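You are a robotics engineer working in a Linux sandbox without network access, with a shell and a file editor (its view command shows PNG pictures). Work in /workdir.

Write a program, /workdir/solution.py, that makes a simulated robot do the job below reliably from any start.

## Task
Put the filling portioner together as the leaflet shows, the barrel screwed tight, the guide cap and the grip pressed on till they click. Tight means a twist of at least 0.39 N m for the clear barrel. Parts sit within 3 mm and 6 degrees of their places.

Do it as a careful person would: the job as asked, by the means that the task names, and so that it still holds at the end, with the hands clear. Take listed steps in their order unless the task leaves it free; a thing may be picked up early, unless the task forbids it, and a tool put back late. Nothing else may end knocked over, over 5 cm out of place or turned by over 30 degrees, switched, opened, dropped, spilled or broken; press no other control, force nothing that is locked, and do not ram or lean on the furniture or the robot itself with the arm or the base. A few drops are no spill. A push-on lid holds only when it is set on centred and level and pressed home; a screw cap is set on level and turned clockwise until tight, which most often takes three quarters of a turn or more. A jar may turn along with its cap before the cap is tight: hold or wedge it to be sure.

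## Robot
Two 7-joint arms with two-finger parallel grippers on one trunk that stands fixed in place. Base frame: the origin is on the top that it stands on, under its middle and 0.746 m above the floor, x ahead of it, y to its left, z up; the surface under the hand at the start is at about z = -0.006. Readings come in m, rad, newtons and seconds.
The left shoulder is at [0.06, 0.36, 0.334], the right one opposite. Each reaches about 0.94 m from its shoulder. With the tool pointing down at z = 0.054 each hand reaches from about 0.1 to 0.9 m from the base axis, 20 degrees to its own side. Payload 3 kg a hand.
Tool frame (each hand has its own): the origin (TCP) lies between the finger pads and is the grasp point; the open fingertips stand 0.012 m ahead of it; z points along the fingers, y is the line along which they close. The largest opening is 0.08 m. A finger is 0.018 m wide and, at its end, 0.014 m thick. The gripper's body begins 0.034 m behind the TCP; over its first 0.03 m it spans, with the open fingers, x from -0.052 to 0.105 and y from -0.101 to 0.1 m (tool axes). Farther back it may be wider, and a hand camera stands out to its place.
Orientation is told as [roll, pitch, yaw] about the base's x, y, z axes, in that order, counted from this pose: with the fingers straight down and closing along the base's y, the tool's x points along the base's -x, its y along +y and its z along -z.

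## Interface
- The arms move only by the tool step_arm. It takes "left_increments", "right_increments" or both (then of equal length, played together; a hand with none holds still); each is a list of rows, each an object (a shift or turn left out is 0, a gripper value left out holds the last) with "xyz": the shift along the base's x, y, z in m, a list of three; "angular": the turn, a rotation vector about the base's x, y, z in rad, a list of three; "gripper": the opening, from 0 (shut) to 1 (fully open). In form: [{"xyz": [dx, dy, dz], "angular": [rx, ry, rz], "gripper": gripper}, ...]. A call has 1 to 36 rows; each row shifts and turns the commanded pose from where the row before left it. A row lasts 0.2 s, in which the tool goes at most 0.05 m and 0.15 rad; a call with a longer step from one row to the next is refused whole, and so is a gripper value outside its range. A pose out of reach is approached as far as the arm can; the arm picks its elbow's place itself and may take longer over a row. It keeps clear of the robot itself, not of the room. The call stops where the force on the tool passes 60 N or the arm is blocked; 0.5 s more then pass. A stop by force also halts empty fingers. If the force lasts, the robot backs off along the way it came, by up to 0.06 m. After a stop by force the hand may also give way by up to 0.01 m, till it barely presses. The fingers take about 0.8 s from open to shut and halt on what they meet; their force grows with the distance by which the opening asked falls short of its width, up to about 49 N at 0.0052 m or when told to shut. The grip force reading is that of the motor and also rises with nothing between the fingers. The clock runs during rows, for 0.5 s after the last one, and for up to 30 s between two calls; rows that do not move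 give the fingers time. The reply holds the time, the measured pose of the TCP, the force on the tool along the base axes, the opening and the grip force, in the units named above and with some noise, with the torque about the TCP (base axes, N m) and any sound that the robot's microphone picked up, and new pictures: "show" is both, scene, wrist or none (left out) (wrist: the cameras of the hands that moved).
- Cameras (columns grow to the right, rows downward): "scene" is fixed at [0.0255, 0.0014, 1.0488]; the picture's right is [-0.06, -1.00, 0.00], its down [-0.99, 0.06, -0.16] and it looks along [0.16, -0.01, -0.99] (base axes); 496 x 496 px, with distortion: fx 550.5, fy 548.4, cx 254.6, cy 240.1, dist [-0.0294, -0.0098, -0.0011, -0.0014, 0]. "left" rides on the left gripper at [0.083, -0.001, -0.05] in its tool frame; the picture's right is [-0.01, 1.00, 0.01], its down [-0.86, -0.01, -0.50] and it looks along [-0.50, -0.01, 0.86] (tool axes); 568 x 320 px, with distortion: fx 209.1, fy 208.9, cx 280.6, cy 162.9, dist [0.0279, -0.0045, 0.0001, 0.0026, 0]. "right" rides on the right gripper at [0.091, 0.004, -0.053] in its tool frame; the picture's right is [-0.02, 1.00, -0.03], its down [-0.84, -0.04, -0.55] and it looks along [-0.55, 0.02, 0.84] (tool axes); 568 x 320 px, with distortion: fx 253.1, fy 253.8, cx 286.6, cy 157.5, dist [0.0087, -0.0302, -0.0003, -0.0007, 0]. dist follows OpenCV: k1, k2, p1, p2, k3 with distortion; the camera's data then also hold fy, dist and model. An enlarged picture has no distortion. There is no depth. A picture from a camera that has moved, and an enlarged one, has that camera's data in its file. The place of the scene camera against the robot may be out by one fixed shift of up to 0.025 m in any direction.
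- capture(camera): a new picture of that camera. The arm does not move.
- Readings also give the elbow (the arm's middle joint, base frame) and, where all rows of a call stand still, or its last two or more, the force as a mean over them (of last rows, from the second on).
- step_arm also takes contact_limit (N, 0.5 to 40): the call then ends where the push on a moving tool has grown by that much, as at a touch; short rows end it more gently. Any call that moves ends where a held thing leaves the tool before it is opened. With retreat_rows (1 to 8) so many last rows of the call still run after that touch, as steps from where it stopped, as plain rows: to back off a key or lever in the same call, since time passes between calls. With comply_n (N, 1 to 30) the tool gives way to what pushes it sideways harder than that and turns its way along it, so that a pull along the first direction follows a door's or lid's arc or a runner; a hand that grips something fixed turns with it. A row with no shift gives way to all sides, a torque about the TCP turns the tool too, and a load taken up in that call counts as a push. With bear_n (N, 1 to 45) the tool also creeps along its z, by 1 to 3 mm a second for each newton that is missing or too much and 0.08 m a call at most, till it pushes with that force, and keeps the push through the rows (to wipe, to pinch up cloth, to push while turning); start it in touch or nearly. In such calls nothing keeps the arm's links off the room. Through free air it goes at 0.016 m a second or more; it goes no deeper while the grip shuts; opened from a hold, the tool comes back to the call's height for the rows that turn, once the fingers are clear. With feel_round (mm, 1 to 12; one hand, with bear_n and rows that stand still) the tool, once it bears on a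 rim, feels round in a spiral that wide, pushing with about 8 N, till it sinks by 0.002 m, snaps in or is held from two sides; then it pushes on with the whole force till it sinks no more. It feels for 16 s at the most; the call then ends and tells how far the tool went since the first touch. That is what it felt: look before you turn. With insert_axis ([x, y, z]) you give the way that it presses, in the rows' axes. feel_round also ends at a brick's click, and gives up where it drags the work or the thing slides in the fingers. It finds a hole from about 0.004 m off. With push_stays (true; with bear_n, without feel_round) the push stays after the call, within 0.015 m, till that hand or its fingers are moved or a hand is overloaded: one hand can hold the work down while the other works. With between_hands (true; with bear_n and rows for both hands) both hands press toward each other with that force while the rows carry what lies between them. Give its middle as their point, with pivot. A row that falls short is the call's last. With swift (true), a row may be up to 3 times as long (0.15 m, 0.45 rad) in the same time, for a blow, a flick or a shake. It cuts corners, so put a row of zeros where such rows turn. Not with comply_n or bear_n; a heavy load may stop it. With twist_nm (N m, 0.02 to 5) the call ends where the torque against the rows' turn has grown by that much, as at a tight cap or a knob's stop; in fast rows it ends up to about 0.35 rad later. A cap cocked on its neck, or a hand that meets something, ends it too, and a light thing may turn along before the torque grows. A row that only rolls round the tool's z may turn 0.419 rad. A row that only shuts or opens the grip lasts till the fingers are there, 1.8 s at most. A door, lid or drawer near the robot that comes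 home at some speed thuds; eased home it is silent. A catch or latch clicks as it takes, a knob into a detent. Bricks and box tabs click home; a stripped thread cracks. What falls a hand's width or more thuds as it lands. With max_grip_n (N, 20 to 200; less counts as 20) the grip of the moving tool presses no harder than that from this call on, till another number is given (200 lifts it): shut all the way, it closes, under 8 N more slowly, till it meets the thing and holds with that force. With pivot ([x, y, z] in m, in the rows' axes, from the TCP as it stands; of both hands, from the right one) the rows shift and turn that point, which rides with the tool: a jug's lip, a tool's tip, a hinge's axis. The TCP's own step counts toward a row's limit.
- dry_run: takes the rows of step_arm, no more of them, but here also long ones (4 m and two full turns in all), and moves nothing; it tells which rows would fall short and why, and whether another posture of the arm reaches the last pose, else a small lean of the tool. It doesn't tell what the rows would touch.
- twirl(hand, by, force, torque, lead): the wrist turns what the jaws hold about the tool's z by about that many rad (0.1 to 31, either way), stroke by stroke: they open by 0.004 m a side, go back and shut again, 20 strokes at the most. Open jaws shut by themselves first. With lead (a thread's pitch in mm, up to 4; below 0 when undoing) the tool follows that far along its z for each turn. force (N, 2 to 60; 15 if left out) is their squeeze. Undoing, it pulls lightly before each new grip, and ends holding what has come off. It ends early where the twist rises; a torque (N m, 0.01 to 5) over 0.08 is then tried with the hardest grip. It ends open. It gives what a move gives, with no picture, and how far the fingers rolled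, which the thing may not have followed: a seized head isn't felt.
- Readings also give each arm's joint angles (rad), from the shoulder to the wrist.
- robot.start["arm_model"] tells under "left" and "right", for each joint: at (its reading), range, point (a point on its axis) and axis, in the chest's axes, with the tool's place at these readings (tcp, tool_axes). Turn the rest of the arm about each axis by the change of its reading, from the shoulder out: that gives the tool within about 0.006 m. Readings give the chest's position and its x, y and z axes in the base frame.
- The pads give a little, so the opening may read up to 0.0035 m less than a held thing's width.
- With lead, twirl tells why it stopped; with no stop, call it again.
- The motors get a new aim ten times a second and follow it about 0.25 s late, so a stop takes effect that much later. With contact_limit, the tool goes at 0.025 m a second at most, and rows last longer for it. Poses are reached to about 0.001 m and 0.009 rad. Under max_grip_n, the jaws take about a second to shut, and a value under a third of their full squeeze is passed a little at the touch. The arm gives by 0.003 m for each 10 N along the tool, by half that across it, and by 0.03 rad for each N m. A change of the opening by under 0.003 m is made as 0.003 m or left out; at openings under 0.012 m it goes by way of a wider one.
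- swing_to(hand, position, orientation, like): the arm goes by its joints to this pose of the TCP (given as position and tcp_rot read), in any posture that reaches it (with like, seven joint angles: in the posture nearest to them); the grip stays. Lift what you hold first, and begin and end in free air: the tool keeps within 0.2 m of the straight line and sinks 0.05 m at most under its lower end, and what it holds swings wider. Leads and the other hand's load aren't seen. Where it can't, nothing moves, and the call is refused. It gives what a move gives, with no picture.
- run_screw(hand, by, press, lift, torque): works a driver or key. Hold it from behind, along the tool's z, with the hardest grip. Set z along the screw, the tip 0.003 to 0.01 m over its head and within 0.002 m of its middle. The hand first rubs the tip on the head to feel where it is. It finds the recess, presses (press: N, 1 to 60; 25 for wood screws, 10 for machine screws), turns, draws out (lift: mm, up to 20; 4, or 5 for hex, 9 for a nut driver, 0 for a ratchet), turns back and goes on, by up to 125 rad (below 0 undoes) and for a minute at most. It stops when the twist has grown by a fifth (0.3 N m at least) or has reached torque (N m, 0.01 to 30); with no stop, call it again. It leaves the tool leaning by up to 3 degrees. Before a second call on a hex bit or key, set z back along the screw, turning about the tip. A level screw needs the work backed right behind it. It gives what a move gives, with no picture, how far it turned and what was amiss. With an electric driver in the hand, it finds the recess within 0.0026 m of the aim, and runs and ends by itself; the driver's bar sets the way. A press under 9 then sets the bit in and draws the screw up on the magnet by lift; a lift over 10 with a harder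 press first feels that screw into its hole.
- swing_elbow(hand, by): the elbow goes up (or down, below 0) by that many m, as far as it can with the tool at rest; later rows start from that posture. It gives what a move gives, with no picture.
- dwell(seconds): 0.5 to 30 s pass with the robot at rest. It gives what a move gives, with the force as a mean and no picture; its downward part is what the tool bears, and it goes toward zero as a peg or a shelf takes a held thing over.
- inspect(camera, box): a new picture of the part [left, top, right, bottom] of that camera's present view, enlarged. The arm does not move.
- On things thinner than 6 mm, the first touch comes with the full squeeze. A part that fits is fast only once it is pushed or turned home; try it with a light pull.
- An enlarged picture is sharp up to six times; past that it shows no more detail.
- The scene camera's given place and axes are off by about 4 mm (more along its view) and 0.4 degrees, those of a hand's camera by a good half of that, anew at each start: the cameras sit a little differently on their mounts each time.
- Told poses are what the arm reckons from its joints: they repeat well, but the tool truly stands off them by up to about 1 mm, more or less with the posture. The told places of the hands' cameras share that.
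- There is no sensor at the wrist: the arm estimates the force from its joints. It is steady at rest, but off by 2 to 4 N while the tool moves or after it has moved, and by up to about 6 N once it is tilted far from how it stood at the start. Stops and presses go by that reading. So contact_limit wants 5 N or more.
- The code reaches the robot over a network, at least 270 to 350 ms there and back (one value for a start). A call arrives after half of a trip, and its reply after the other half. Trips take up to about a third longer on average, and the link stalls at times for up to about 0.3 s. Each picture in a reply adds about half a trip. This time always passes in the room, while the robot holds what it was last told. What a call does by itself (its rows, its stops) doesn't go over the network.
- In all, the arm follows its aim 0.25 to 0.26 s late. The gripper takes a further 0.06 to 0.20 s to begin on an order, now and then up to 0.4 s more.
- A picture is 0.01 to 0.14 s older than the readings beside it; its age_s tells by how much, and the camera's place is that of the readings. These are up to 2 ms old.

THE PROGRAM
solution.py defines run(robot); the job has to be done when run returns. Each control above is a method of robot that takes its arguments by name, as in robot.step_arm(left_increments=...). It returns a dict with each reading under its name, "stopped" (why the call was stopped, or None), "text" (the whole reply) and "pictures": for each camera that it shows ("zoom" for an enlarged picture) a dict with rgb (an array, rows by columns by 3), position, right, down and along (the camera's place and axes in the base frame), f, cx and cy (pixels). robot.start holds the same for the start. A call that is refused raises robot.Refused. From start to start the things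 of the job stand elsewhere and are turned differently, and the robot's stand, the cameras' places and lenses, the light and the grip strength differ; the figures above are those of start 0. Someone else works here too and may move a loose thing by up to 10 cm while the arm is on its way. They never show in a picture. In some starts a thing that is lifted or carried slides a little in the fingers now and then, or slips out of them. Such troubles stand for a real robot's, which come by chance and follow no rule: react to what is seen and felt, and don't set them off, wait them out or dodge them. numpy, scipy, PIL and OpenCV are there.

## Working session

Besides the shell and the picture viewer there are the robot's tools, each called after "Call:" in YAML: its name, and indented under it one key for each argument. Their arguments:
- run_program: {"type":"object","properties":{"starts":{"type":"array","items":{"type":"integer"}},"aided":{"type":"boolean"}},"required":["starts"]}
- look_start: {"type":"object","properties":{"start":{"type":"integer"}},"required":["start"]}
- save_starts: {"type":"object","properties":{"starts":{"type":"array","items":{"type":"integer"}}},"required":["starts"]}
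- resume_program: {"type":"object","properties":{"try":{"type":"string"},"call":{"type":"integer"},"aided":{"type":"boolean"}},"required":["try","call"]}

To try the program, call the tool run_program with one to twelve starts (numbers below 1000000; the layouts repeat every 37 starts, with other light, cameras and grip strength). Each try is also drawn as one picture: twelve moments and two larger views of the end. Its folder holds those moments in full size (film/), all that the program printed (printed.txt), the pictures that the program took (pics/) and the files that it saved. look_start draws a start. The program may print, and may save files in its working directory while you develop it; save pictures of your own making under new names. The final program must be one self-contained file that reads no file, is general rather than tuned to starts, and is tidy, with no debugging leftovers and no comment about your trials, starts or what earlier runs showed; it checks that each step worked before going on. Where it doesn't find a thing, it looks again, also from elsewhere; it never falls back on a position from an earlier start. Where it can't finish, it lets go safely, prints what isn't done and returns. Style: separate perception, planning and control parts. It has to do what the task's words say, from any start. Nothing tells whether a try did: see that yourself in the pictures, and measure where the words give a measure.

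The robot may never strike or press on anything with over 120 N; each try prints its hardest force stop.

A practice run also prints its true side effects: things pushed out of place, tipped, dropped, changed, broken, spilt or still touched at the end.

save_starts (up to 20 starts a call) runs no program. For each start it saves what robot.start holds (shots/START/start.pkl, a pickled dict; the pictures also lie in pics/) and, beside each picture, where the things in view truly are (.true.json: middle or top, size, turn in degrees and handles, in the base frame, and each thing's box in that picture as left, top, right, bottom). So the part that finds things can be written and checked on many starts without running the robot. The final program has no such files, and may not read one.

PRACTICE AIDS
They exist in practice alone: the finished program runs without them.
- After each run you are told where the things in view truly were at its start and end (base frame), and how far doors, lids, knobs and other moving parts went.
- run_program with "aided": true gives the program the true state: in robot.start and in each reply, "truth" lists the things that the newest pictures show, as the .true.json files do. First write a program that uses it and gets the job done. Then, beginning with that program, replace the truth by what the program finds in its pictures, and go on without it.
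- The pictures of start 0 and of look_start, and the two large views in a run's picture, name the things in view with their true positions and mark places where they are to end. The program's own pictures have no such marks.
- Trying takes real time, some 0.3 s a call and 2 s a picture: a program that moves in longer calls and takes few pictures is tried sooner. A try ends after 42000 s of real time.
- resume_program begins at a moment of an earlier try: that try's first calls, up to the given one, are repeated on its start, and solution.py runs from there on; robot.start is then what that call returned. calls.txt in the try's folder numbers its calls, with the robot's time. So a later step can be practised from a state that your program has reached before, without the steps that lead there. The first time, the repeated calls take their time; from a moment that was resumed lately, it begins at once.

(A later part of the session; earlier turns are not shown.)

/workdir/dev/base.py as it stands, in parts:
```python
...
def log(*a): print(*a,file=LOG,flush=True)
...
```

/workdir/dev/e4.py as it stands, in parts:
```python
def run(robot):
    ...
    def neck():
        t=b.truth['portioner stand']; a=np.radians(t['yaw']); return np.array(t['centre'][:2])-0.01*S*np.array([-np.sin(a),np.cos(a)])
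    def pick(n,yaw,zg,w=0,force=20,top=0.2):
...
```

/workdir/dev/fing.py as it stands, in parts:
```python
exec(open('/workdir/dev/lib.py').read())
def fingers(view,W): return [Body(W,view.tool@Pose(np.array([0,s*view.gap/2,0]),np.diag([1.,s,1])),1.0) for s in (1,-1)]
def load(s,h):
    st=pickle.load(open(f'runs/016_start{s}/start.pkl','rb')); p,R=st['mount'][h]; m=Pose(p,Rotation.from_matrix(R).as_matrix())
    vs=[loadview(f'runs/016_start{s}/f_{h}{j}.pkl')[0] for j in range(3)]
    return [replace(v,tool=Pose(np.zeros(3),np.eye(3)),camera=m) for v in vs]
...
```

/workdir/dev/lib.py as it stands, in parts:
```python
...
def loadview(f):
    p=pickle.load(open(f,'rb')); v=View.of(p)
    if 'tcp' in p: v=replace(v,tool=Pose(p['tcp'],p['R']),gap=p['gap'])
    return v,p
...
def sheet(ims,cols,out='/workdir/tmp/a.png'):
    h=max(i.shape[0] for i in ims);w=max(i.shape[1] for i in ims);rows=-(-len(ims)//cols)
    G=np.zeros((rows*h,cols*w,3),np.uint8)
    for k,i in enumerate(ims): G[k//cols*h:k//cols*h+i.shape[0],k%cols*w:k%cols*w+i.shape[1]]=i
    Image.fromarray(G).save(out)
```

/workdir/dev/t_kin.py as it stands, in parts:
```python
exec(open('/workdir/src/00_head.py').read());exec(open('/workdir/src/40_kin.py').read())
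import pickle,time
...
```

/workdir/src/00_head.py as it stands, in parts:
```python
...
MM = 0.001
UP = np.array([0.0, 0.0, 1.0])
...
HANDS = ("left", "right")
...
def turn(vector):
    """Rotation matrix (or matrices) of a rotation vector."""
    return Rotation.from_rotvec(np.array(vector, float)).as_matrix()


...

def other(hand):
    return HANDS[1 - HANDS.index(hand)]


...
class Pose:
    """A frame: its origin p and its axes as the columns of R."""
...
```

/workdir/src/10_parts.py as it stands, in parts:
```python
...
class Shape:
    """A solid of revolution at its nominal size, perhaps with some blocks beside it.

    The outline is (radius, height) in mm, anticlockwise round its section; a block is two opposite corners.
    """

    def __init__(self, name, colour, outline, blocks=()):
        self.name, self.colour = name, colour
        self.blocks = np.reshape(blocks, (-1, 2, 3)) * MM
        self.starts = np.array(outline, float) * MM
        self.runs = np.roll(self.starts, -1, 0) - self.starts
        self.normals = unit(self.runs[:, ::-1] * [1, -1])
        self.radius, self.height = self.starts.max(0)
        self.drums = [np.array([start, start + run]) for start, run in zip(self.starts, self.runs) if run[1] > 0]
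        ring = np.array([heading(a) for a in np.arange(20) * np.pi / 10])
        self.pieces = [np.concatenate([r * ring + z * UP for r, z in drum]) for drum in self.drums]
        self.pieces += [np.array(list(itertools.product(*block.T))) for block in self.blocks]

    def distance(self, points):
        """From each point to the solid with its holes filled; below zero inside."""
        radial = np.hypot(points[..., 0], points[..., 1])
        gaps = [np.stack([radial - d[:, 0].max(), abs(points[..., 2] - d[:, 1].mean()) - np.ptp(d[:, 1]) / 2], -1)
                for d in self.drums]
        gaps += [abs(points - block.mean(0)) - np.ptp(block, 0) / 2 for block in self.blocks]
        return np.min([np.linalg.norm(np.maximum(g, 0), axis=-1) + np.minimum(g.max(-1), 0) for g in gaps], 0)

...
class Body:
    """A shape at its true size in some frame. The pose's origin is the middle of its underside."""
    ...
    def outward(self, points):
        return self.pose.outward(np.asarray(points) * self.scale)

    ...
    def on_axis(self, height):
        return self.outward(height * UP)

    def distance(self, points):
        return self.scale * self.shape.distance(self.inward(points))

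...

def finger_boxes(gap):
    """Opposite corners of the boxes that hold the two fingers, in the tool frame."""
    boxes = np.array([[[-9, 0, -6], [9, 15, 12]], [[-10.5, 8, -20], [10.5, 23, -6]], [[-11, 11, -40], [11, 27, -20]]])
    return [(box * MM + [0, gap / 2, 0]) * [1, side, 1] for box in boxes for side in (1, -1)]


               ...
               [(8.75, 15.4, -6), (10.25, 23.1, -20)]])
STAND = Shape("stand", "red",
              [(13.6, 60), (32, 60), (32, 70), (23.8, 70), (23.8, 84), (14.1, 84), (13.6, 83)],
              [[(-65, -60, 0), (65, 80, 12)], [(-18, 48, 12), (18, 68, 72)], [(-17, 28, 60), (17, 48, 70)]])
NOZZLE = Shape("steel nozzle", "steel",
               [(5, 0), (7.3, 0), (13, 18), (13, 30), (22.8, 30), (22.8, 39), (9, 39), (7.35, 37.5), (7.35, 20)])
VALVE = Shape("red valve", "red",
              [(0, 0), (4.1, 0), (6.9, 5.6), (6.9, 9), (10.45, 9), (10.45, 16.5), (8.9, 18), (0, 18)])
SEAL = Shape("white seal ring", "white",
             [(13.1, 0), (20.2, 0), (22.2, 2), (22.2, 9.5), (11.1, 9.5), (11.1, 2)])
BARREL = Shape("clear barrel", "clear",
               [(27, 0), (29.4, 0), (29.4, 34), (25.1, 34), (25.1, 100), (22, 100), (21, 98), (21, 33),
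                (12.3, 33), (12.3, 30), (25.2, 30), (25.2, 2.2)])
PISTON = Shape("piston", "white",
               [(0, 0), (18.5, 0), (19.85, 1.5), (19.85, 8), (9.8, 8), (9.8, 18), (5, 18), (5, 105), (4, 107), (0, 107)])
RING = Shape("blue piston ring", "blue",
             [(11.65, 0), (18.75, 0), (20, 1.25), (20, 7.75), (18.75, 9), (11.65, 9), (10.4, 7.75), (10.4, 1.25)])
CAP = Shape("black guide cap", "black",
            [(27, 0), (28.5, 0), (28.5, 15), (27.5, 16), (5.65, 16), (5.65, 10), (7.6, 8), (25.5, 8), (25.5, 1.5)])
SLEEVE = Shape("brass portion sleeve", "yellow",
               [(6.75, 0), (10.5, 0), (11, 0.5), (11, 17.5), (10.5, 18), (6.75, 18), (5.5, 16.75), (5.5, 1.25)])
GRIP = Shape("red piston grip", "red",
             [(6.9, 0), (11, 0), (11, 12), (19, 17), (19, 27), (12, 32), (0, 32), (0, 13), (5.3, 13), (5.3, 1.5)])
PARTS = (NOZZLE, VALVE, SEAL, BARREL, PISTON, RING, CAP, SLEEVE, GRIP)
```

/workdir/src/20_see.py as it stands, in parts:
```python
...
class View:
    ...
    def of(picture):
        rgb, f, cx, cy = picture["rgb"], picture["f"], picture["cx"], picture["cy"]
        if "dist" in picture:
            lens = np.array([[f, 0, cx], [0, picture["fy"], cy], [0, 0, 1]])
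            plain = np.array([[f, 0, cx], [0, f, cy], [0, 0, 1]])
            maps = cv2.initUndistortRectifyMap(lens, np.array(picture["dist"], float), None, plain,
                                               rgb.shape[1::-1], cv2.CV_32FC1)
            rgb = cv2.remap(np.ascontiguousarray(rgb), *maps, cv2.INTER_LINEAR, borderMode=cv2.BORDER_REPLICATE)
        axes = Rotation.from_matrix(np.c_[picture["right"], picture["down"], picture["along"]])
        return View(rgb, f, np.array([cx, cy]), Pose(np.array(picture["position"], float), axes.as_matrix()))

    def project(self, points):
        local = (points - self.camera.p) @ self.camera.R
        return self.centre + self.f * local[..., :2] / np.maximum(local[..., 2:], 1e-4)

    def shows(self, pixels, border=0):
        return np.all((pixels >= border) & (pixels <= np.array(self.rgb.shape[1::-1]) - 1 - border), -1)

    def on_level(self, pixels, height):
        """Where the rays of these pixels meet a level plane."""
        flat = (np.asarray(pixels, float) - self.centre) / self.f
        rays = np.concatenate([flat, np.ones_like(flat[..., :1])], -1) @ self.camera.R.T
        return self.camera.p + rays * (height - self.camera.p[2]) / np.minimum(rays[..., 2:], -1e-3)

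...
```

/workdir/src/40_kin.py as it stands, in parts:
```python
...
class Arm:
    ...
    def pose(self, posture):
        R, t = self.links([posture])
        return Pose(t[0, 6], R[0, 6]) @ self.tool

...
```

View /workdir/tmp/a.png

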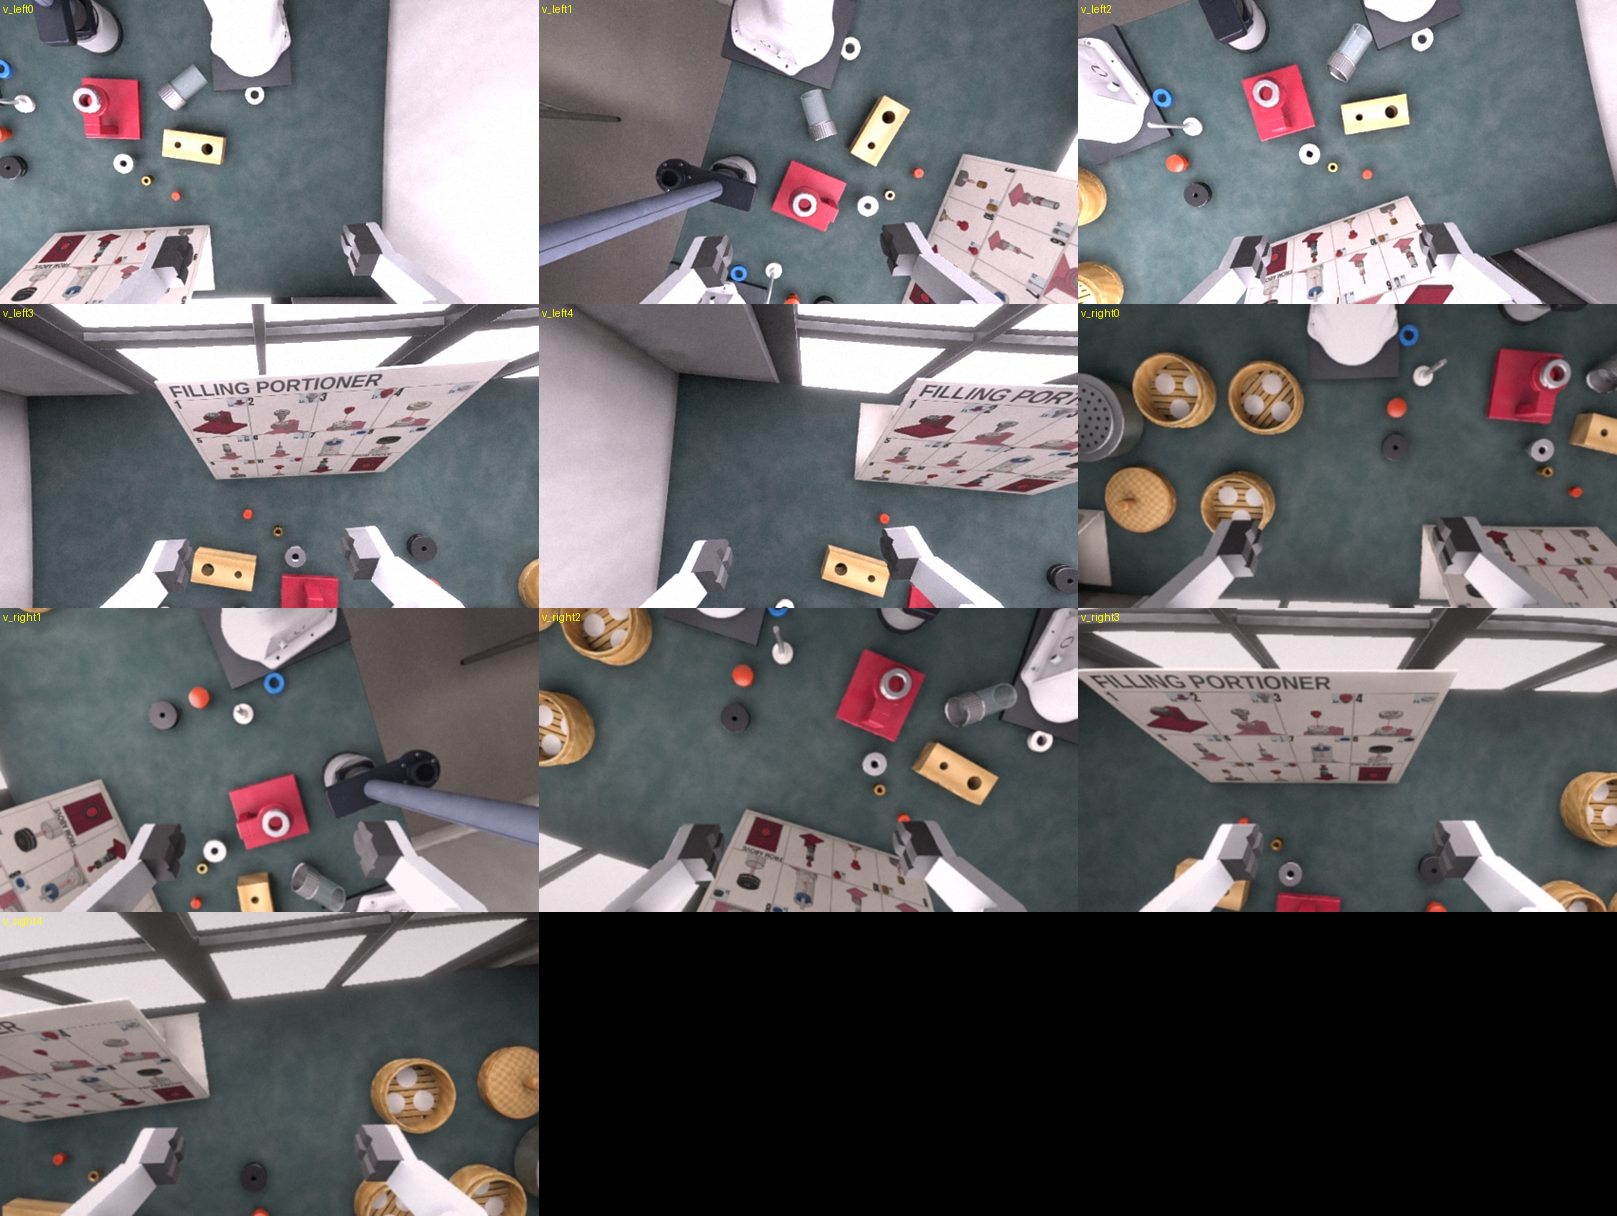

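```bash
cd /workdir && cat > src/30_survey.py <<'E'


# ======================================================================================
# Perception: finding the things on the table
# ======================================================================================

class Overview:
    """A wide picture of the table with its pixels sorted by colour, measured against the table's green."""

    def __init__(self, view):
        self.view = view
        red, green, blue = np.log(cv2.GaussianBlur(view.rgb.astype(np.float32), (0, 0), 0.6) + 8).transpose(2, 0, 1)
        self.fingers = np.zeros(red.shape, bool)
        for corners in finger_boxes(view.gap):
            self.fingers |= self.draw([view.tool.outward(box_corners(corners))], grow=3)
        x, y, _ = view.on_level(np.dstack(np.indices(red.shape)[::-1]), 0.0).transpose(2, 0, 1)
        features = np.dstack([green - red, green - blue, green])
        sample = features[(abs(x - 0.3) < 0.25) & (abs(y - view.camera.p[1]) < 0.3) & ~self.fingers]
        table = np.median(sample[sample[:, 0] > np.percentile(sample[:, 0], 85) - 0.1], 0)
        not_red, not_blue, light = (features - table).transpose(2, 0, 1)
        self.table = (abs(not_red - 0.02) < 0.12) & (abs(not_blue) < 0.08) & (light < 0.5) & ~self.fingers
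        masks = {"red": not_red < -0.62,
                 "blue": (not_blue < -0.22) & (not_red > 0.0),
                 "yellow": (not_blue > 0.08) & (not_red < -0.08) & (not_red > -0.7)}
        grey = ~self.table & ~self.fingers & ~np.any(list(masks.values()), 0)
        masks.update(white=grey & (light > 0.3), black=grey & (light < 0.45), steel=grey,
                     clear=grey | self.table & (light - cv2.medianBlur(np.uint8(40 * green), 61) / 40 + table[2] > 0.25))
        self.masks = {colour: self._without_holes(mask) for colour, mask in masks.items()}

    def _without_holes(self, mask):
        """Fills the gaps that are no larger than a part's bore."""
        _, labels, stats, _ = cv2.connectedComponentsWithStats(np.uint8(~mask), connectivity=4)
        return mask | (stats[:, cv2.CC_STAT_AREA] < (0.05 * self.view.f / self.view.camera.p[2]) ** 2)[labels]

    def draw(self, pieces, grow=0):
        """The pixels that some convex pieces cover."""
        canvas = np.zeros(self.view.rgb.shape[:2], np.uint8)
        for piece in pieces:
            hull = cv2.convexHull(np.int32(np.round(self.view.project(piece).clip(-2000, 2000))))
            cv2.fillConvexPoly(canvas, hull, 1)
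        return cv2.dilate(canvas, np.ones((2 * grow + 1,) * 2)) > 0

    def patches(self, colour):
        """The middle (in pixels) and the area of each patch of a colour."""
        _, _, stats, middles = cv2.connectedComponentsWithStats(np.uint8(self.masks[colour]), connectivity=4)
        return middles[1:], stats[1:, cv2.CC_STAT_AREA]

    def likeness(self, body):
        """How well the body's silhouette covers a patch of its colour, 0 to 1; None if it is out of sight."""
        outlines = [self.view.project(body.outward(piece)) for piece in body.shape.pieces]
        pixels = np.concatenate(outlines)
        if not self.view.shows(pixels).all():
            return None
        rim = 2 + int(0.1 * np.ptp(pixels, 0).min())
        low = np.maximum(pixels.min(0).astype(int) - rim, 0)
        high = pixels.max(0).astype(int) + rim + 2
        window = np.s_[low[1]:high[1], low[0]:high[0]]
        seen = self.masks[body.shape.colour][window]
        fine = np.zeros(np.multiply(seen.shape, 4), np.float32)
        for outline in outlines:
            cv2.fillConvexPoly(fine, cv2.convexHull(np.int32(4 * (outline - low + 0.5))), 1.0)
        drawn = cv2.resize(fine, seen.shape[::-1], interpolation=cv2.INTER_AREA)
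        if np.sum(drawn * self.fingers[window]) > 0.1 * drawn.sum():
            return None
        beside = cv2.dilate(drawn, np.ones((2 * rim + 1,) * 2)) - drawn
        return np.sum(drawn * seen) / (drawn.sum() + np.sum(beside * seen))


def likeness(body, overviews):
    """The likeness over the pictures that show the body best; a lone picture counts for less."""
    scores = sorted((s for s in (o.likeness(body) for o in overviews) if s is not None), reverse=True)
    scores = scores[:max(2, round(0.6 * len(scores)))]
    return sum(scores) / (len(scores) + 0.15)


def climb(score, values, steps, rounds=3):
    """Improves a score by stepping one value at a time, with steps that halve each round."""
    values, best = np.array(values, float), score(values)
    for share in 0.5 ** np.arange(rounds):
        for step in share * np.diag(steps)[np.nonzero(steps)]:
            for way in (step, -step):
                while (tried := score(values + way)) > best:
                    values, best = values + way, tried
    return best, values


def sightings(shape, tilt, overviews, level, scale):
    """The places where some picture has a patch that could be this part, resting at this tilt."""
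    places = []
    for overview in overviews:
        view = overview.view
        body = resting(shape, view.camera.p, level, scale, tilt)
        area = overview.draw([body.outward(piece) for piece in shape.pieces]).sum()
        middles, areas = overview.patches(shape.colour)
        for place in view.on_level(middles[(areas > 0.35 * area) & (areas < 2.6 * area)], body.on_axis(shape.bulk)[2]):
            if not 0.0 < place[0] + 0.2 < 1.1 or abs(place[1]) > 1.2:
                continue
            near = [group for group in places if np.linalg.norm(group[0] - place) < 0.7 * shape.radius]
            near[0].append(place) if near else places.append([place])
    return [np.median(group, 0) for group in places]


def find_things(shapes, overviews, level, scale, known=(), tilts=lambda shape: shape.tilts[:1]):
    """The best place for each of the shapes that can be found; no two things share a place."""
    options = []
    for shape in shapes:
        for tilt in tilts(shape):
            def body_at(values):
                return resting(shape, values[:2], level, values[3], tilt, values[2])

            def score(values):
                return likeness(body_at(values), overviews)

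            turned = bool(len(shape.blocks) or 0.1 < tilt < 3.0)
            for x, y, _ in sightings(shape, tilt, overviews, level, scale):
                first = max(((x, y, yaw, scale) for yaw in np.arange(12 if turned else 1) * np.pi / 6), key=score)
                if score(first) > 0.3:
                    steps = [4 * MM, 4 * MM, 0.12 * turned, 0.03 * (shape is STAND)]
                    best, values = climb(score, first, steps)
                    if turned:
                        best, values = climb(score, values, steps)
                    options.append((best, body_at(values)))
    found = {}
    for best, body in sorted(options, key=lambda option: -option[0]):
        free = all(thing.distance(body.middle) > 0.3 * body.shape.radius for thing in (*known, *found.values()))
        if best > 0.45 and free and body.shape not in found:
            found[body.shape] = body
        if DEBUG: DEBUG.append((best, body))
    return found
E
python3 - <<'E'
s=open('/workdir/src/10_parts.py').read()
s=s.replace('''    The outline is (radius, height) in mm, anticlockwise round its section; a block is two opposite corners.
    """

    def __init__(self, name, colour, outline, blocks=()):
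        self.name, self.colour = name, colour
''','''    The outline is (radius, height) in mm, anticlockwise round its section; a block is two opposite corners.
    tilts are the angles from the vertical, in degrees, at which it can rest on a table, the usual one first.
    """

    def __init__(self, name, colour, tilts, outline, blocks=()):
        self.name, self.colour, self.tilts = name, colour, np.radians(tilts)
''')
s=s.replace("[np.array(list(itertools.product(*block.T))) for block in self.blocks]\n","""[box_corners(block) for block in self.blocks]
        self.bulk = np.average([d[:, 1].mean() for d in self.drums],
                               weights=[np.ptp(d[:, 1]) * d[:, 0].mean() ** 2 for d in self.drums])
""")
s=s.replace('''def finger_boxes''','''def resting(shape, place, level, scale, tilt=0.0, yaw=0.0):
    """A body on the table, with its bulk over the given place."""
    R = turn(yaw * UP) @ turn([0.0, tilt, 0.0])
    lowest = min((piece @ R[2]).min() for piece in shape.pieces)
    return Body(shape, Pose(np.r_[place[:2] - scale * shape.bulk * R[:2, 2], level - scale * lowest], R), scale)


def finger_boxes''')
for n,t in [('"stand", "red"','[0]'),('"steel nozzle", "steel"','[0, 62.7, 180]'),('"red valve", "red"','[0, 54.8, 90, 180]'),('"white seal ring", "white"','[0, 90]'),('"clear barrel", "clear"','[93.7, 0, 180]'),('"piston", "white"','[0, 98.7]'),('"blue piston ring", "blue"','[0, 90]'),('"black guide cap", "black"','[0, 90]'),('"brass portion sleeve", "yellow"','[0, 90]'),('"red piston grip", "red"','[0, 64.8, 90, 180]')]:
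    s=s.replace(n+',',n+', '+t+',')
open('/workdir/src/10_parts.py','w').write(s)
s=open('/workdir/src/00_head.py').read()
s=s.replace('''def other(hand)''','''def box_corners(opposite):
    return np.array(list(itertools.product(*np.transpose(opposite))))


def other(hand)''')
open('/workdir/src/00_head.py','w').write(s)
E
cat >> dev/lib.py <<'E'
DEBUG=[]
RUNS=[f'/workdir/runs/007_start{s}' for s in range(12)]+[f'/workdir/runs/016_start{s}' for s in (13,14,17,19,24,31,32,35)]
def survey(r): return [loadview(f'{r}/v_{h}{k}.pkl')[0] for h in HANDS for k in range(5)], json.load(open(r+'/truth.json'))
def tname(s): return 'portioner stand' if s is STAND else s.name
E
cat > dev/t_find.py <<'E'
exec(open('/workdir/dev/lib.py').read())
for r in RUNS:
    if len(sys.argv)>1 and r.split('start')[1] not in sys.argv[1:]: continue
    vs,T=survey(r); t=time.time(); O=[Overview(v) for v in vs]; t1=time.time()
    DEBUG[:]=[None]
    F=find_things([STAND],O,-0.004,1.0); sc=F[STAND].scale
    F.update(find_things(PARTS,O,-0.004,sc,F.values())); out=[]
    for s in (STAND,*PARTS):
        tt=T.get(tname(s)); o=[(a,b) for a,b in DEBUG[1:] if b.shape is s]
        if s not in F: out.append('%s MISSING(%s)'%(s.name.split()[-1][:3],'%.2f'%o[0][0] if o else '-')); continue
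        b=F[s]; c=b.middle if s is not STAND else b.outward([0,0.01,0])
        e=np.linalg.norm(c[:2]-tt['centre'][:2])*1000 if tt else -1
        ex=''
        if s in(STAND,BARREL) and tt: ex='/%d°'%((np.degrees(np.arctan2(*b.pose.R[1::-1,0 if s is STAND else 2]))-tt['yaw']+180)%360-180)
        rival=[a for a,x in o if np.linalg.norm(x.middle-b.middle)>0.03]
        out.append('%s %d%s %.2f%s'%(s.name.split()[-1][:3],e,ex,[a for a,x in o if x is b][0],'(%.2f)'%rival[0] if rival else ''))
    print(r.split('start')[1],'%.3f'%(sc/T['portioner stand']['size'][1]*0.14),' | '.join(out).replace('0.','.'),'%.1f+%.1fs'%(t1-t,time.time()-t1))
E
python3 dev/t_find.py
```

```text
0 1.005 sta 4/0° .88 | noz 8 .86(.75) | val 3 .73(.50) | rin 5 .80(.76) | bar 3/1° .86(.67) | pis 4 .63(.57) | rin 6 .79 | cap 4 .83(.73) | sle 8 .69(.50) | gri 5 .75(.60) 0.3+5.9s
1 1.014 sta 2/0° .83 | noz 1 .78(.77) | val 2 .76(.54) | rin 3 .82(.79) | bar 1/0° .84(.64) | pis 1 .74(.58) | rin 2 .81 | cap 5 .83(.68) | sle 1154 .67(.66) | gri 4 .80(.60) 0.2+5.6s
2 0.989 sta 2/0° .78(.67) | noz 2 .80(.76) | val 2 .78(.59) | rin 1135 .84(.83) | bar 4/0° .79(.69) | pis 1 .68(.58) | rin 4 .75 | cap 1 .88(.74) | sle 3 .69(.43) | gri 2 .83(.65) 0.2+5.7s
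3 0.996 sta 2/0° .83 | noz 1 .86(.70) | val 1 .80(.50) | rin 1 .89(.81) | bar 1/0° .88(.67) | pis 2 .79(.63) | rin 2 .81 | cap 0 .88(.74) | sle 2 .72(.49) | gri 5 .81(.56) 0.2+5.5s
4 1.007 sta 1/0° .87 | noz 1 .85(.81) | val 1 .80(.56) | rin 1 .88(.77) | bar 4/-2° .87(.66) | pis 3 .69(.56) | rin 2 .82 | cap 2 .86(.75) | sle 3 .69(.48) | gri 2 .87(.63) 0.2+5.8s
5 1.008 sta 0/1° .89 | noz 1 .88(.82) | val 2 .81(.51) | rin 2 .88(.77) | bar 1/0° .84(.71) | pis 2 .75(.67) | rin 1 .87 | cap 2 .86(.68) | sle 0 .74(.51) | gri 2 .81(.62) 0.2+4.5s
6 1.021 sta 3/-1° .84(.63) | noz 351 .80(.77) | val 4 .73(.56) | rin 1027 .82(.82) | bar 4/-2° .85(.76) | pis 519 .63(.63) | rin MISSING(.69) | cap 2 .82(.68) | sle 4 .67(.60) | gri 4 .83(.62) 0.2+5.3s
7 1.024 sta 3/0° .87 | noz 2 .82(.66) | val 1 .72(.49) | rin 4 .78(.77) | bar 3/-1° .87(.68) | pis 1 .71(.62) | rin 1 .79 | cap 4 .84(.67) | sle 1 .67(.53) | gri 2 .80(.64) 0.2+5.9s
8 0.982 sta 5/0° .80 | noz 142 .60(.78) | val 5 .79(.53) | rin 5 .85(.77) | bar 5/0° .82(.68) | pis 6 .77(.60) | rin 6 .54 | cap 5 .82(.73) | sle 6 .70(.52) | gri 3 .87(.57) 0.2+5.3s
9 0.997 sta 1/0° .93 | noz 1 .85(.63) | val 359 .47(.75) | rin 1 .88(.79) | bar 1/2° .85(.59) | pis 3 .71(.59) | rin 5 .80 | cap 0 .86(.65) | sle 348 .78(.69) | gri 1 .81(.60) 0.2+4.8s
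10 0.992 sta 4/0° .86 | noz 4 .82(.80) | val 4 .76(.53) | rin 4 .87(.79) | bar 0/0° .88(.69) | pis 5 .67(.67) | rin 4 .79 | cap 3 .83(.69) | sle 5 .76 | gri 4 .75(.63) 0.2+6.0s
11 0.997 sta 2/1° .79 | noz 0 .81(.77) | val 1 .85(.55) | rin 2 .85(.83) | bar 2/0° .86(.65) | pis 1 .74(.59) | rin 0 .82 | cap 0 .88(.73) | sle 0 .66(.39) | gri 3 .76(.62) 0.2+4.6s
13 1.015 sta 2/-179° .86 | noz 1 .86(.81) | val 3 .69(.54) | rin 4 .80(.77) | bar 4/0° .82(.68) | pis 3 .75(.63) | rin 3 .80 | cap 0 .84(.68) | sle 6 .74(.69) | gri 2 .87(.61) 0.2+5.4s
14 1.030 sta 1/1° .81 | noz 502 .83(.75) | val 5 .69(.56) | rin 6 .79(.73) | bar 6/0° .85(.67) | pis 306 .68(.59) | rin 3 .76 | cap 3 .82(.69) | sle 2 .60(.47) | gri 356 .58(.76) 0.2+6.5s
17 0.994 sta 1/0° .81 | noz 1 .79(.77) | val 0 .75(.56) | rin 5 .81(.77) | bar 3/-179° .74(.68) | pis 4 .63(.58) | rin 3 .79 | cap 2 .84(.68) | sle 4 .71(.54) | gri 6 .70(.59) 0.2+9.5s
19 0.999 sta 1/0° .86 | noz 2 .76(.74) | val 1 .79(.58) | rin 783 .83(.81) | bar 1/0° .88(.66) | pis 1 .70(.60) | rin 0 .86 | cap 0 .85(.74) | sle 0 .74(.36) | gri 0 .79(.59) 0.2+4.7s
24 0.983 sta 1/0° .86(.47) | noz 0 .79(.74) | val 2 .76(.57) | rin 5 .83(.75) | bar 5/-12° .76(.62) | pis 2 .70(.69) | rin 3 .76 | cap 1 .89(.78) | sle 2 .67(.51) | gri 2 .82(.59) 0.2+5.4s
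31 0.991 sta 3/0° .85 | noz 0 .86(.64) | val 2 .80(.57) | rin 1 .80(.73) | bar 6/174° .80(.68) | pis 1 .71(.55) | rin 1 .82 | cap 0 .86(.68) | sle 0 .76(.78) | gri 1 .79(.60) 0.2+5.5s
32 0.986 sta 2/179° .88 | noz 1 .84(.81) | val 3 .68(.55) | rin 3 .83(.80) | bar 3/1° .77(.67) | pis 0 .80(.63) | rin 1 .78 | cap 1 .88(.70) | sle 1 .71(.48) | gri 2 .84(.61) 0.2+4.8s
35 0.994 sta 1/0° .79(.64) | noz 573 .80(.77) | val 4 .80(.55) | rin 1020 .81(.79) | bar 4/0° .85(.64) | pis 2 .67(.52) | rin 5 .84 | cap 1 .80(.70) | sle 2 .65 | gri 418 .60(.79) 0.2+5.6s
```

```bash
cd /workdir && cat > dev/t_mask.py <<'E'
exec(open('/workdir/dev/lib.py').read())
ims=[]
for a in sys.argv[1:]:
    s,k=a.split(':'); r=[x for x in RUNS if x.endswith('start'+s)][0]; o=Overview(loadview(f'{r}/v_{k}.pkl')[0])
    m=np.zeros_like(o.view.rgb); m[o.table]=(0,70,0)
    for c,col in [('clear',(0,200,200)),('steel',(128,128,128)),('black',(60,30,60)),('white',(255,255,255)),('yellow',(255,255,0)),('red',(255,0,0)),('blue',(0,0,255))]: m[o.masks[c]>0.9]=col
    ims+=[o.view.rgb,m]
sheet(ims,2)
E
python3 dev/t_mask.py 14:right0 17:left1 9:right2 6:left1
```

```text
(no output)
```

View /workdir/tmp/a.png

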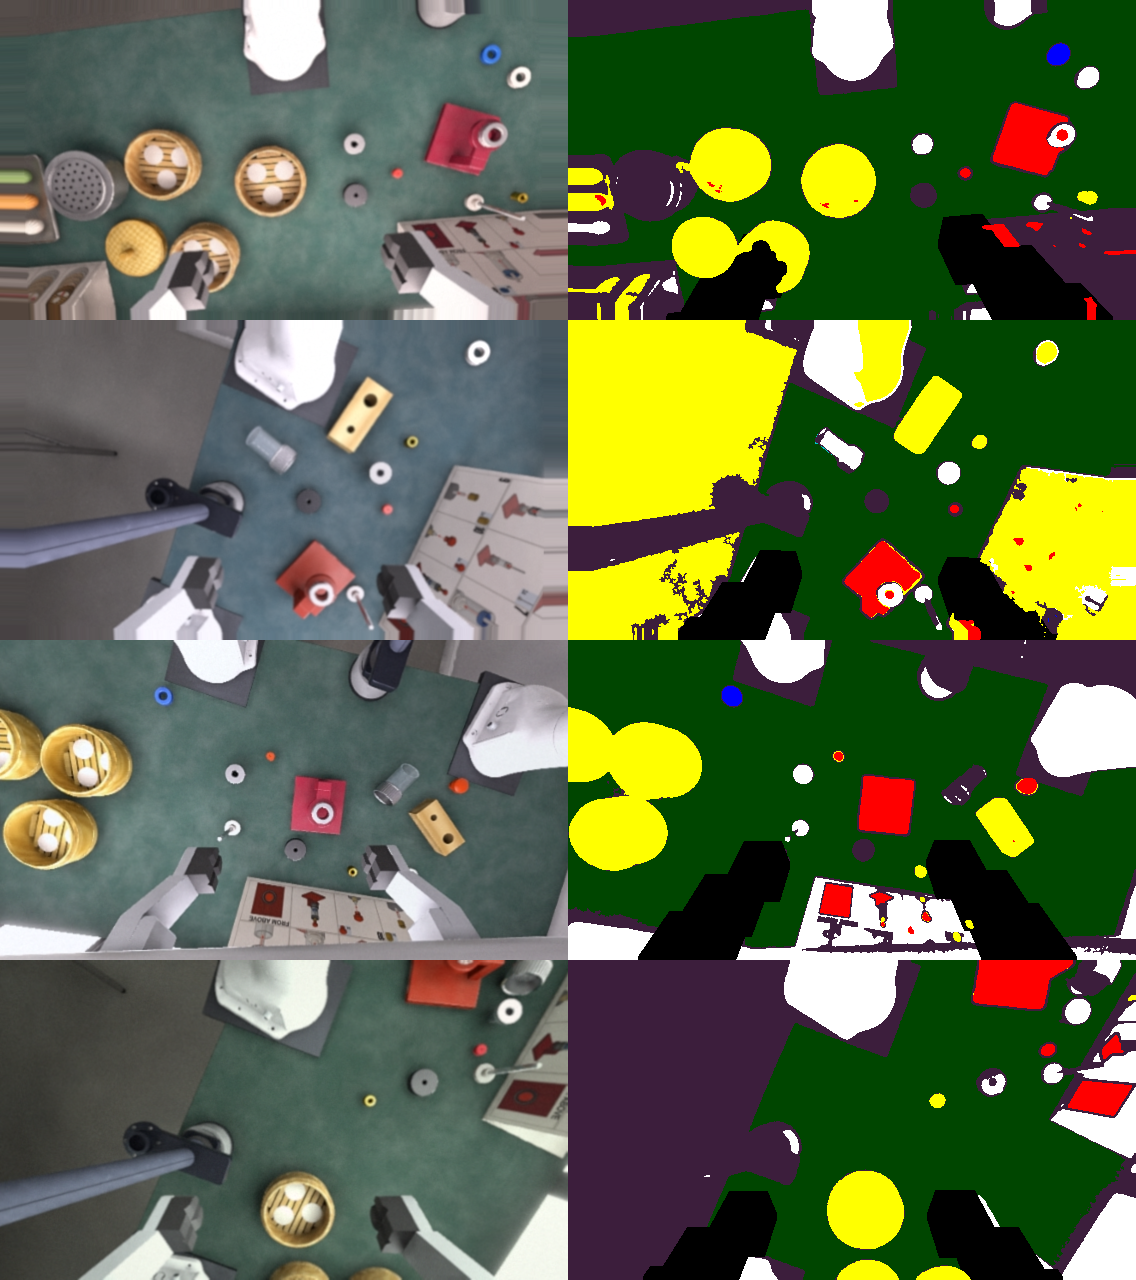

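```bash
cd /workdir && python3 - <<'E'
s=open('src/30_survey.py').read()
a=s.index("class Overview:"); b=s.index("    def _without_holes")
s=s[:a]+'''class Overview:
    """A wide picture of the table with its pixels sorted by colour.

    Colours are measured against the table's green and the fingers' light grey, so a colour cast drops out.
    """

    def __init__(self, view):
        self.view = view
        fingers = [view.tool.outward(box_corners(corners)) for corners in finger_boxes(view.gap)]
        self.blind = self.draw(fingers, grow=2) | ndimage.binary_dilation(view.rgb.max(-1) == 0, iterations=2)
        red, green, blue = np.log(cv2.GaussianBlur(view.rgb.astype(np.float32), (0, 0), 0.6) + 8).transpose(2, 0, 1)
        hue = np.dstack([green - red, green - blue])
        x, y, _ = view.on_level(np.dstack(np.indices(red.shape)[::-1]), 0.0).transpose(2, 0, 1)
        below = (abs(x - 0.3) < 0.25) & (abs(y - view.camera.p[1]) < 0.3) & ~self.blind
        below &= hue[..., 0] > np.percentile(hue[below, 0], 85) - 0.1
        tint = hue - np.median(hue[below], 0)
        greenish = (abs(tint[..., 0] - 0.03) < 0.12) & (abs(tint[..., 1]) < 0.08) & ~self.blind
        filled = np.where(greenish, green, np.median(green[below]))
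        light = green - cv2.medianBlur(np.uint8(40 * filled), 71) / 40
        self.table = greenish & (light - 3 * tint[..., 0] < 0.42)
        hue = hue - self._finger_hue(hue)
        masks = {"red": hue[..., 0] < -0.45,
                 "blue": (tint[..., 1] < -0.18) & (tint[..., 0] > 0.0),
                 "yellow": (hue[..., 1] > 0.16) & (abs(hue[..., 0] + 0.2) < 0.28)}
        self.masks = {colour: self._without_holes(mask) for colour, mask in masks.items()}
        grey = ~self.table & ~self.blind & ~np.any(list(self.masks.values()), 0)
        masks = {"white": grey & (light > 0.3), "black": grey & (light < 0.4), "grey": grey}
        self.masks.update({colour: self._without_holes(mask) for colour, mask in masks.items()})
        self.things = self._without_holes(~self.table & ~self.blind)

    def _finger_hue(self, hue):
        flank = [(9.5 * MM, side * (self.view.gap / 2 + y * MM), z * MM)
                 for side in (1, -1) for y, z in ((12, 0), (13, -9), (14.5, -12), (16, -15))]
        pixels = self.view.project(self.view.tool.outward(flank))
        u, v = np.round(pixels[self.view.shows(pixels)]).astype(int).T
        return np.median(hue[v, u], 0)

'''+s[b:]
s=s.replace("seen = self.masks[body.shape.colour][window]","seen = np.maximum(self.masks[body.shape.colour][window], 0.6 * self.things[window])").replace("self.fingers[window]","self.blind[window]")
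s=s.replace("0.6 * len(scores)","0.75 * len(scores)")
a=s.index("                first = max("); b=s.index("    found = {}")
s=s[:a]+'''                first = max((np.array([x, y, yaw, scale]) for yaw in np.arange(12 if turned else 1) * np.pi / 6), key=score)
                if score(first) < 0.35:
                    continue
                for about_face in (0, np.pi)[:1 + turned]:
                    steps = [4 * MM, 4 * MM, 0.12 * turned, 0.03 * (shape is STAND)]
                    best, values = climb(score, first + [0, 0, about_face, 0], steps, (1, 0.5, 0.5, 0.25)[:2 + 2 * turned])
                    options.append((best, body_at(values)))
'''+s[b:]
s=s.replace("def climb(score, values, steps, rounds=3)","def climb(score, values, steps, shares)").replace("with steps that halve each round","each round with the next share of the steps").replace("for share in 0.5 ** np.arange(rounds):","for share in shares:")
open('src/30_survey.py','w').write(s)
s=open('src/10_parts.py').read()
s=s.replace('"steel", [','"grey", [').replace('"clear", [','"grey", [')
open('src/10_parts.py','w').write(s)
s=open('src/20_see.py').read()
s=s.replace("cv2.remap(np.ascontiguousarray(rgb), *maps, cv2.INTER_LINEAR, borderMode=cv2.BORDER_REPLICATE)","cv2.remap(np.maximum(rgb, 1), *maps, cv2.INTER_LINEAR)")
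open('src/20_see.py','w').write(s)
E
sed -i "s/('clear',(0,200,200)),('steel'/('grey'/" dev/t_mask.py; python3 dev/t_find.py | cut -c1-215
```

```text
0 1.061 sta 1/0° .85 | noz 6 .85(.70) | val 3 .58(.49) | rin 5 .75(.75) | bar 3/0° .83(.72) | pis 3 .74(.53) | rin 5 .78 | cap 5 .77(.66) | sle 5 .69(.47) | gri 5 .67(.56) 0.3+6.0s
1 1.068 sta 1/0° .85 | noz 1 .81(.76) | val 3 .58(.51) | rin 3 .81(.76) | bar 1/1° .81(.68) | pis 2 .73(.57) | rin 2 .77 | cap 3 .81(.64) | sle 1 .67(.46) | gri 2 .73(.58) 0.3+6.6s
2 1.031 sta 0/0° .80(.60) | noz 3 .80(.65) | val 1 .52(.45) | rin 4 .83(.74) | bar 3/1° .76(.69) | pis 2 .70(.55) | rin 3 .73 | cap 0 .84(.63) | sle 2 .72(.47) | gri 3 .66(.57) 0.3+6.8s
3 1.031 sta 3/1° .83 | noz 2 .85(.70) | val 0 .58(.46) | rin 1 .86(.80) | bar 1/0° .87(.68) | pis 0 .76(.58) | rin 3 .75 | cap 0 .84(.70) | sle 2 .70(.49) | gri 5 .71(.55) 0.3+5.7s
4 1.060 sta 1/0° .86 | noz 0 .89(.79) | val 0 .61(.47) | rin 1 .85(.78) | bar 2/-2° .85(.71) | pis 1 .76(.54) | rin 2 .79 | cap 1 .84(.67) | sle 1 .72(.47) | gri 0 .74(.54) 0.3+6.9s
5 1.038 sta 0/1° .89 | noz 1 .88(.80) | val 1 .65(.46) | rin 1 .85(.74) | bar 1/0° .83(.73) | pis 2 .79(.60) | rin 1 .82 | cap 1 .84(.65) | sle 0 .75(.52) | gri 1 .72(.58) 0.3+4.6s
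6 1.053 sta 4/-1° .84(.63) | noz 302 .80(.75) | val 5 .58(.44) | rin 3 .75(.74) | bar 4/-2° .83(.71) | pis 4 .69(.51) | rin 4 .63 | cap 3 .81(.65) | sle 3 .66(.48) | gri 451 .55(.70) 0.3+4.6s
7 1.052 sta 2/0° .80 | noz 1 .80(.63) | val 3 .57(.46) | rin 820 .79(.75) | bar 2/0° .85(.69) | pis 2 .73(.59) | rin 2 .75 | cap 2 .84(.63) | sle 2 .66(.49) | gri 3 .71(.56) 0.3+6.3s
8 1.031 sta 4/0° .85(.69) | noz 286 .59(.71) | val 3 .56(.47) | rin 5 .84(.72) | bar 3/1° .78(.67) | pis 5 .71(.57) | rin 6 .63 | cap 5 .78(.66) | sle 4 .69(.51) | gri 3 .74(.56) 0.3+6.5s
9 1.053 sta 1/-1° .88(.54) | noz 2 .82(.62) | val 2 .57(.45) | rin 1 .85(.74) | bar 0/2° .82(.51) | pis 2 .71(.58) | rin 4 .75 | cap 0 .81(.64) | sle 1 .70(.60) | gri 3 .59(.52) 0.3+5.7s
10 1.045 sta 3/1° .83 | noz 2 .83(.76) | val 4 .57(.48) | rin 3 .82(.77) | bar 1/-1° .85(.69) | pis 5 .72(.64) | rin 4 .77 | cap 3 .80(.65) | sle 4 .77(.50) | gri 1 .69(.54) 0.3+6.4s
11 1.061 sta 1/0° .81 | noz 1 .83(.76) | val 1 .57(.49) | rin 1 .86(.81) | bar 0/0° .84(.69) | pis 1 .77(.58) | rin 0 .76 | cap 0 .83(.70) | sle 0 .68(.36) | gri 3 .67(.57) 0.3+4.7s
13 1.052 sta 3/0° .87(.46) | noz 3 .87(.79) | val 1 .59(.49) | rin 1 .82(.76) | bar 2/0° .82(.67) | pis 2 .80(.57) | rin 3 .76 | cap 2 .80(.64) | sle 5 .75(.55) | gri 1 .76(.55) 0.3+6.2s
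14 1.060 sta 2/1° .84 | noz 502 .84(.76) | val 2 .56(.49) | rin 6 .78(.68) | bar 5/0° .83(.70) | pis 1 .61(.60) | rin 3 .72 | cap 3 .79(.67) | sle 4 .57(.43) | gri 358 .53(.68) 0.3+6.6s
17 1.045 sta 1/1° .83 | noz 1 .83(.79) | val 1 .57(.50) | rin 6 .82(.71) | bar 2/2° .81(.70) | pis 3 .67(.51) | rin 7 .67 | cap 3 .81(.63) | sle 2 .72(.45) | gri 4 .69(.59) 0.3+7.3s
19 1.045 sta 2/-1° .85 | noz 2 .77(.71) | val 1 .62(.51) | rin 3 .79(.75) | bar 0/0° .86(.68) | pis 2 .77(.61) | rin 0 .78 | cap 0 .82(.69) | sle 0 .72(.39) | gri 0 .67(.57) 0.3+5.0s
24 1.037 sta 1/0° .78(.47) | noz 0 .80(.72) | val 2 .56(.49) | rin 4 .79(.76) | bar 4/1° .87(.64) | pis 2 .75(.49) | rin 4 .72 | cap 1 .87(.72) | sle 1 .71(.51) | gri 1 .68(.53) 0.3+5.9s
31 1.045 sta 2/0° .87 | noz 1 .87(.74) | val 2 .62(.51) | rin 2 .81(.75) | bar 4/0° .85(.70) | pis 0 .75(.50) | rin 0 .78 | cap 0 .80(.68) | sle 0 .73(.49) | gri 2 .71(.58) 0.3+5.9s
32 1.038 sta 2/0° .89 | noz 2 .84(.76) | val 2 .55(.45) | rin 4 .69(.79) | bar 3/1° .73(.70) | pis 0 .83(.57) | rin 2 .71 | cap 1 .83(.66) | sle 2 .72(.51) | gri 2 .71(.55) 0.3+5.1s
35 1.038 sta 1/0° .82 | noz 4 .80(.75) | val 4 .55(.43) | rin 6 .71(.71) | bar 6/0° .83(.69) | pis 0 .66(.50) | rin 3 .76 | cap 5 .78(.67) | sle 4 .69(.53) | gri 5 .66(.56) 0.3+6.0s
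```

```bash
cd /workdir && python3 - <<'E'
s=open('src/30_survey.py').read()
a=s.index("        filled = np.where"); b=s.index("    def _finger_hue")
s=s[:a]+'''        cloth = cv2.medianBlur(np.uint8(np.where(greenish[..., None], view.rgb, np.median(view.rgb[below], 0))), 71)
        light = green - np.log(cloth[..., 1] + 8.0)
        self.table = greenish & (light - 3 * tint[..., 0] < 0.42)
        contrast = np.linalg.norm(view.rgb - cloth.astype(np.float32), axis=-1)
        solid = ~self.table & ~self.blind & (contrast > 0.4 * cv2.dilate(contrast, np.ones((5, 5))))
        solid |= ndimage.binary_erosion(~self.table & ~self.blind, iterations=3)
        hue = hue - self._finger_hue(hue)
        masks = {"red": hue[..., 0] < -0.42,
                 "blue": (tint[..., 1] < -0.16) & (tint[..., 0] > 0.0),
                 "yellow": (hue[..., 1] > 0.16) & (abs(hue[..., 0] + 0.17) < 0.25)}
        self.masks = {colour: self._without_holes(mask & solid) for colour, mask in masks.items()}
        plain = ~np.any(list(self.masks.values()), 0)
        masks = {"white": light > 0.3, "black": light < 0.4, "grey": True}
        self.masks.update({colour: plain & self._without_holes(mask & solid & plain) for colour, mask in masks.items()})
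        self.things = self._without_holes(solid)

'''+s[b:]
open('src/30_survey.py','w').write(s)
E
python3 dev/t_find.py | cut -c1-215
```

```text
0 1.037 sta 2/0° .87 | noz 5 .80(.67) | val 4 .69(.53) | rin 5 .75(.70) | bar 4/0° .80(.71) | pis 4 .68(.54) | rin 5 .83 | cap 3 .78(.61) | sle 6 .71(.48) | gri 6 .73(.56) 0.4+5.4s
1 1.029 sta 1/0° .87 | noz 1 .78(.64) | val 3 .73(.52) | rin 5 .81(.69) | bar 0/1° .80(.67) | pis 1 .68(.60) | rin 2 .81 | cap 4 .81(.63) | sle 1 .75(.36) | gri 2 .80(.57) 0.4+6.1s
2 1.010 sta 0/0° .81(.68) | noz 3 .81(.62) | val 3 .64(.46) | rin 2 .87(.70) | bar 5/1° .77(.69) | pis 1 .69(.58) | rin 3 .76 | cap 2 .84(.65) | sle 4 .70(.46) | gri 2 .72(.58) 0.4+6.5s
3 1.010 sta 1/0° .84 | noz 1 .85(.65) | val 0 .65(.48) | rin 1 .89(.74) | bar 3/0° .85(.69) | pis 1 .79(.64) | rin 3 .84 | cap 1 .84(.66) | sle 2 .76(.45) | gri 2 .77(.57) 0.4+5.7s
4 1.030 sta 2/0° .88 | noz 0 .85(.65) | val 0 .72(.50) | rin 1 .86(.70) | bar 2/0° .84(.71) | pis 1 .75(.58) | rin 2 .82 | cap 2 .86(.66) | sle 1 .78(.36) | gri 1 .83(.56) 0.4+7.0s
5 1.030 sta 0/1° .91 | noz 1 .82(.65) | val 1 .75(.49) | rin 1 .84(.69) | bar 2/1° .81(.73) | pis 2 .73(.62) | rin 0 .86 | cap 2 .83(.65) | sle 0 .80(.51) | gri 2 .81(.56) 0.4+4.8s
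6 1.037 sta 5/-1° .85(.61) | noz 3 .74(.65) | val 2 .65(.45) | rin 3 .75(.69) | bar 3/-2° .81(.68) | pis 4 .68(.51) | rin 4 .71 | cap 3 .80(.65) | sle 4 .67(.45) | gri 4 .77(.56) 0.4+5.0s
7 1.031 sta 3/0° .82 | noz 1 .77(.63) | val 3 .67(.48) | rin 3 .76(.74) | bar 2/0° .84(.67) | pis 2 .75(.63) | rin 1 .80 | cap 1 .84(.64) | sle 1 .71(.42) | gri 3 .74(.56) 0.4+6.4s
8 1.017 sta 5/0° .86(.69) | noz 285 .58(.68) | val 4 .62(.47) | rin 4 .83(.68) | bar 2/0° .75(.68) | pis 7 .69(.59) | rin 8 .65 | cap 4 .73(.64) | sle 4 .69(.51) | gri 4 .79(.53) 0.4+6.2s
9 1.021 sta 2/0° .89(.53) | noz 2 .80(.60) | val 0 .68(.45) | rin 0 .86(.67) | bar 1/0° .78(.67) | pis 3 .68(.62) | rin 5 .77 | cap 1 .83(.63) | sle 1 .76(.37) | gri 2 .64(.51) 0.4+5.9s
10 1.014 sta 4/0° .87 | noz 2 .82(.66) | val 3 .70(.51) | rin 3 .85(.72) | bar 1/0° .83(.69) | pis 5 .72(.67) | rin 3 .80 | cap 5 .79(.64) | sle 6 .73(.52) | gri 3 .74(.56) 0.4+6.5s
11 1.037 sta 2/0° .83 | noz 1 .82(.61) | val 1 .79(.51) | rin 0 .89(.73) | bar 1/0° .81(.66) | pis 1 .76(.64) | rin 1 .85 | cap 0 .82(.62) | sle 0 .77(.53) | gri 0 .79(.59) 0.4+4.5s
13 1.030 sta 2/0° .89(.46) | noz 2 .82(.68) | val 2 .72(.49) | rin 1 .80(.70) | bar 2/0° .80(.67) | pis 3 .74(.60) | rin 1 .80 | cap 1 .82(.64) | sle 5 .78(.36) | gri 2 .84(.56) 0.4+6.0s
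14 1.053 sta 2/1° .85 | noz 2 .73(.65) | val 3 .66(.50) | rin 6 .79(.63) | bar 5/-1° .80(.70) | pis 306 .63(.59) | rin 3 .80 | cap 2 .79(.66) | sle 1 .68(.40) | gri 2 .76(.59) 0.4+7.2s
17 1.038 sta 1/0° .84 | noz 2 .81(.69) | val 1 .71(.52) | rin 6 .86(.65) | bar 4/0° .78(.70) | pis 3 .67(.55) | rin 7 .69 | cap 3 .81(.64) | sle 3 .76(.45) | gri 4 .78(.59) 0.4+7.6s
19 1.029 sta 1/0° .86 | noz 2 .75(.65) | val 1 .74(.52) | rin 4 .79(.71) | bar 1/0° .83(.68) | pis 2 .76(.62) | rin 0 .82 | cap 0 .83(.64) | sle 0 .75(.49) | gri 0 .74(.58) 0.4+5.0s
24 0.998 sta 2/1° .81(.47) | noz 1 .83(.62) | val 2 .70(.51) | rin 5 .80(.72) | bar 3/1° .84(.64) | pis 2 .73(.47) | rin 2 .74 | cap 2 .89(.63) | sle 1 .74(.51) | gri 3 .79(.52) 0.4+5.7s
31 1.022 sta 1/0° .88 | noz 1 .85(.64) | val 1 .75(.51) | rin 1 .78(.68) | bar 0/0° .82(.70) | pis 1 .71(.50) | rin 0 .84 | cap 0 .83(.64) | sle 2 .74(.51) | gri 2 .76(.57) 0.4+6.2s
32 1.016 sta 3/0° .89(.35) | noz 1 .80(.63) | val 5 .61(.46) | rin 4 .71(.74) | bar 2/-3° .71(.70) | pis 1 .83(.58) | rin 1 .70 | cap 1 .84(.63) | sle 3 .72(.49) | gri 2 .80(.55) 0.4+5.2s
35 1.016 sta 1/0° .83 | noz 3 .80(.62) | val 3 .69(.47) | rin 5 .72(.68) | bar 6/0° .82(.69) | pis 1 .65(.53) | rin 3 .78 | cap 5 .79(.65) | sle 5 .68(.37) | gri 5 .71(.54) 0.4+5.9s
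```

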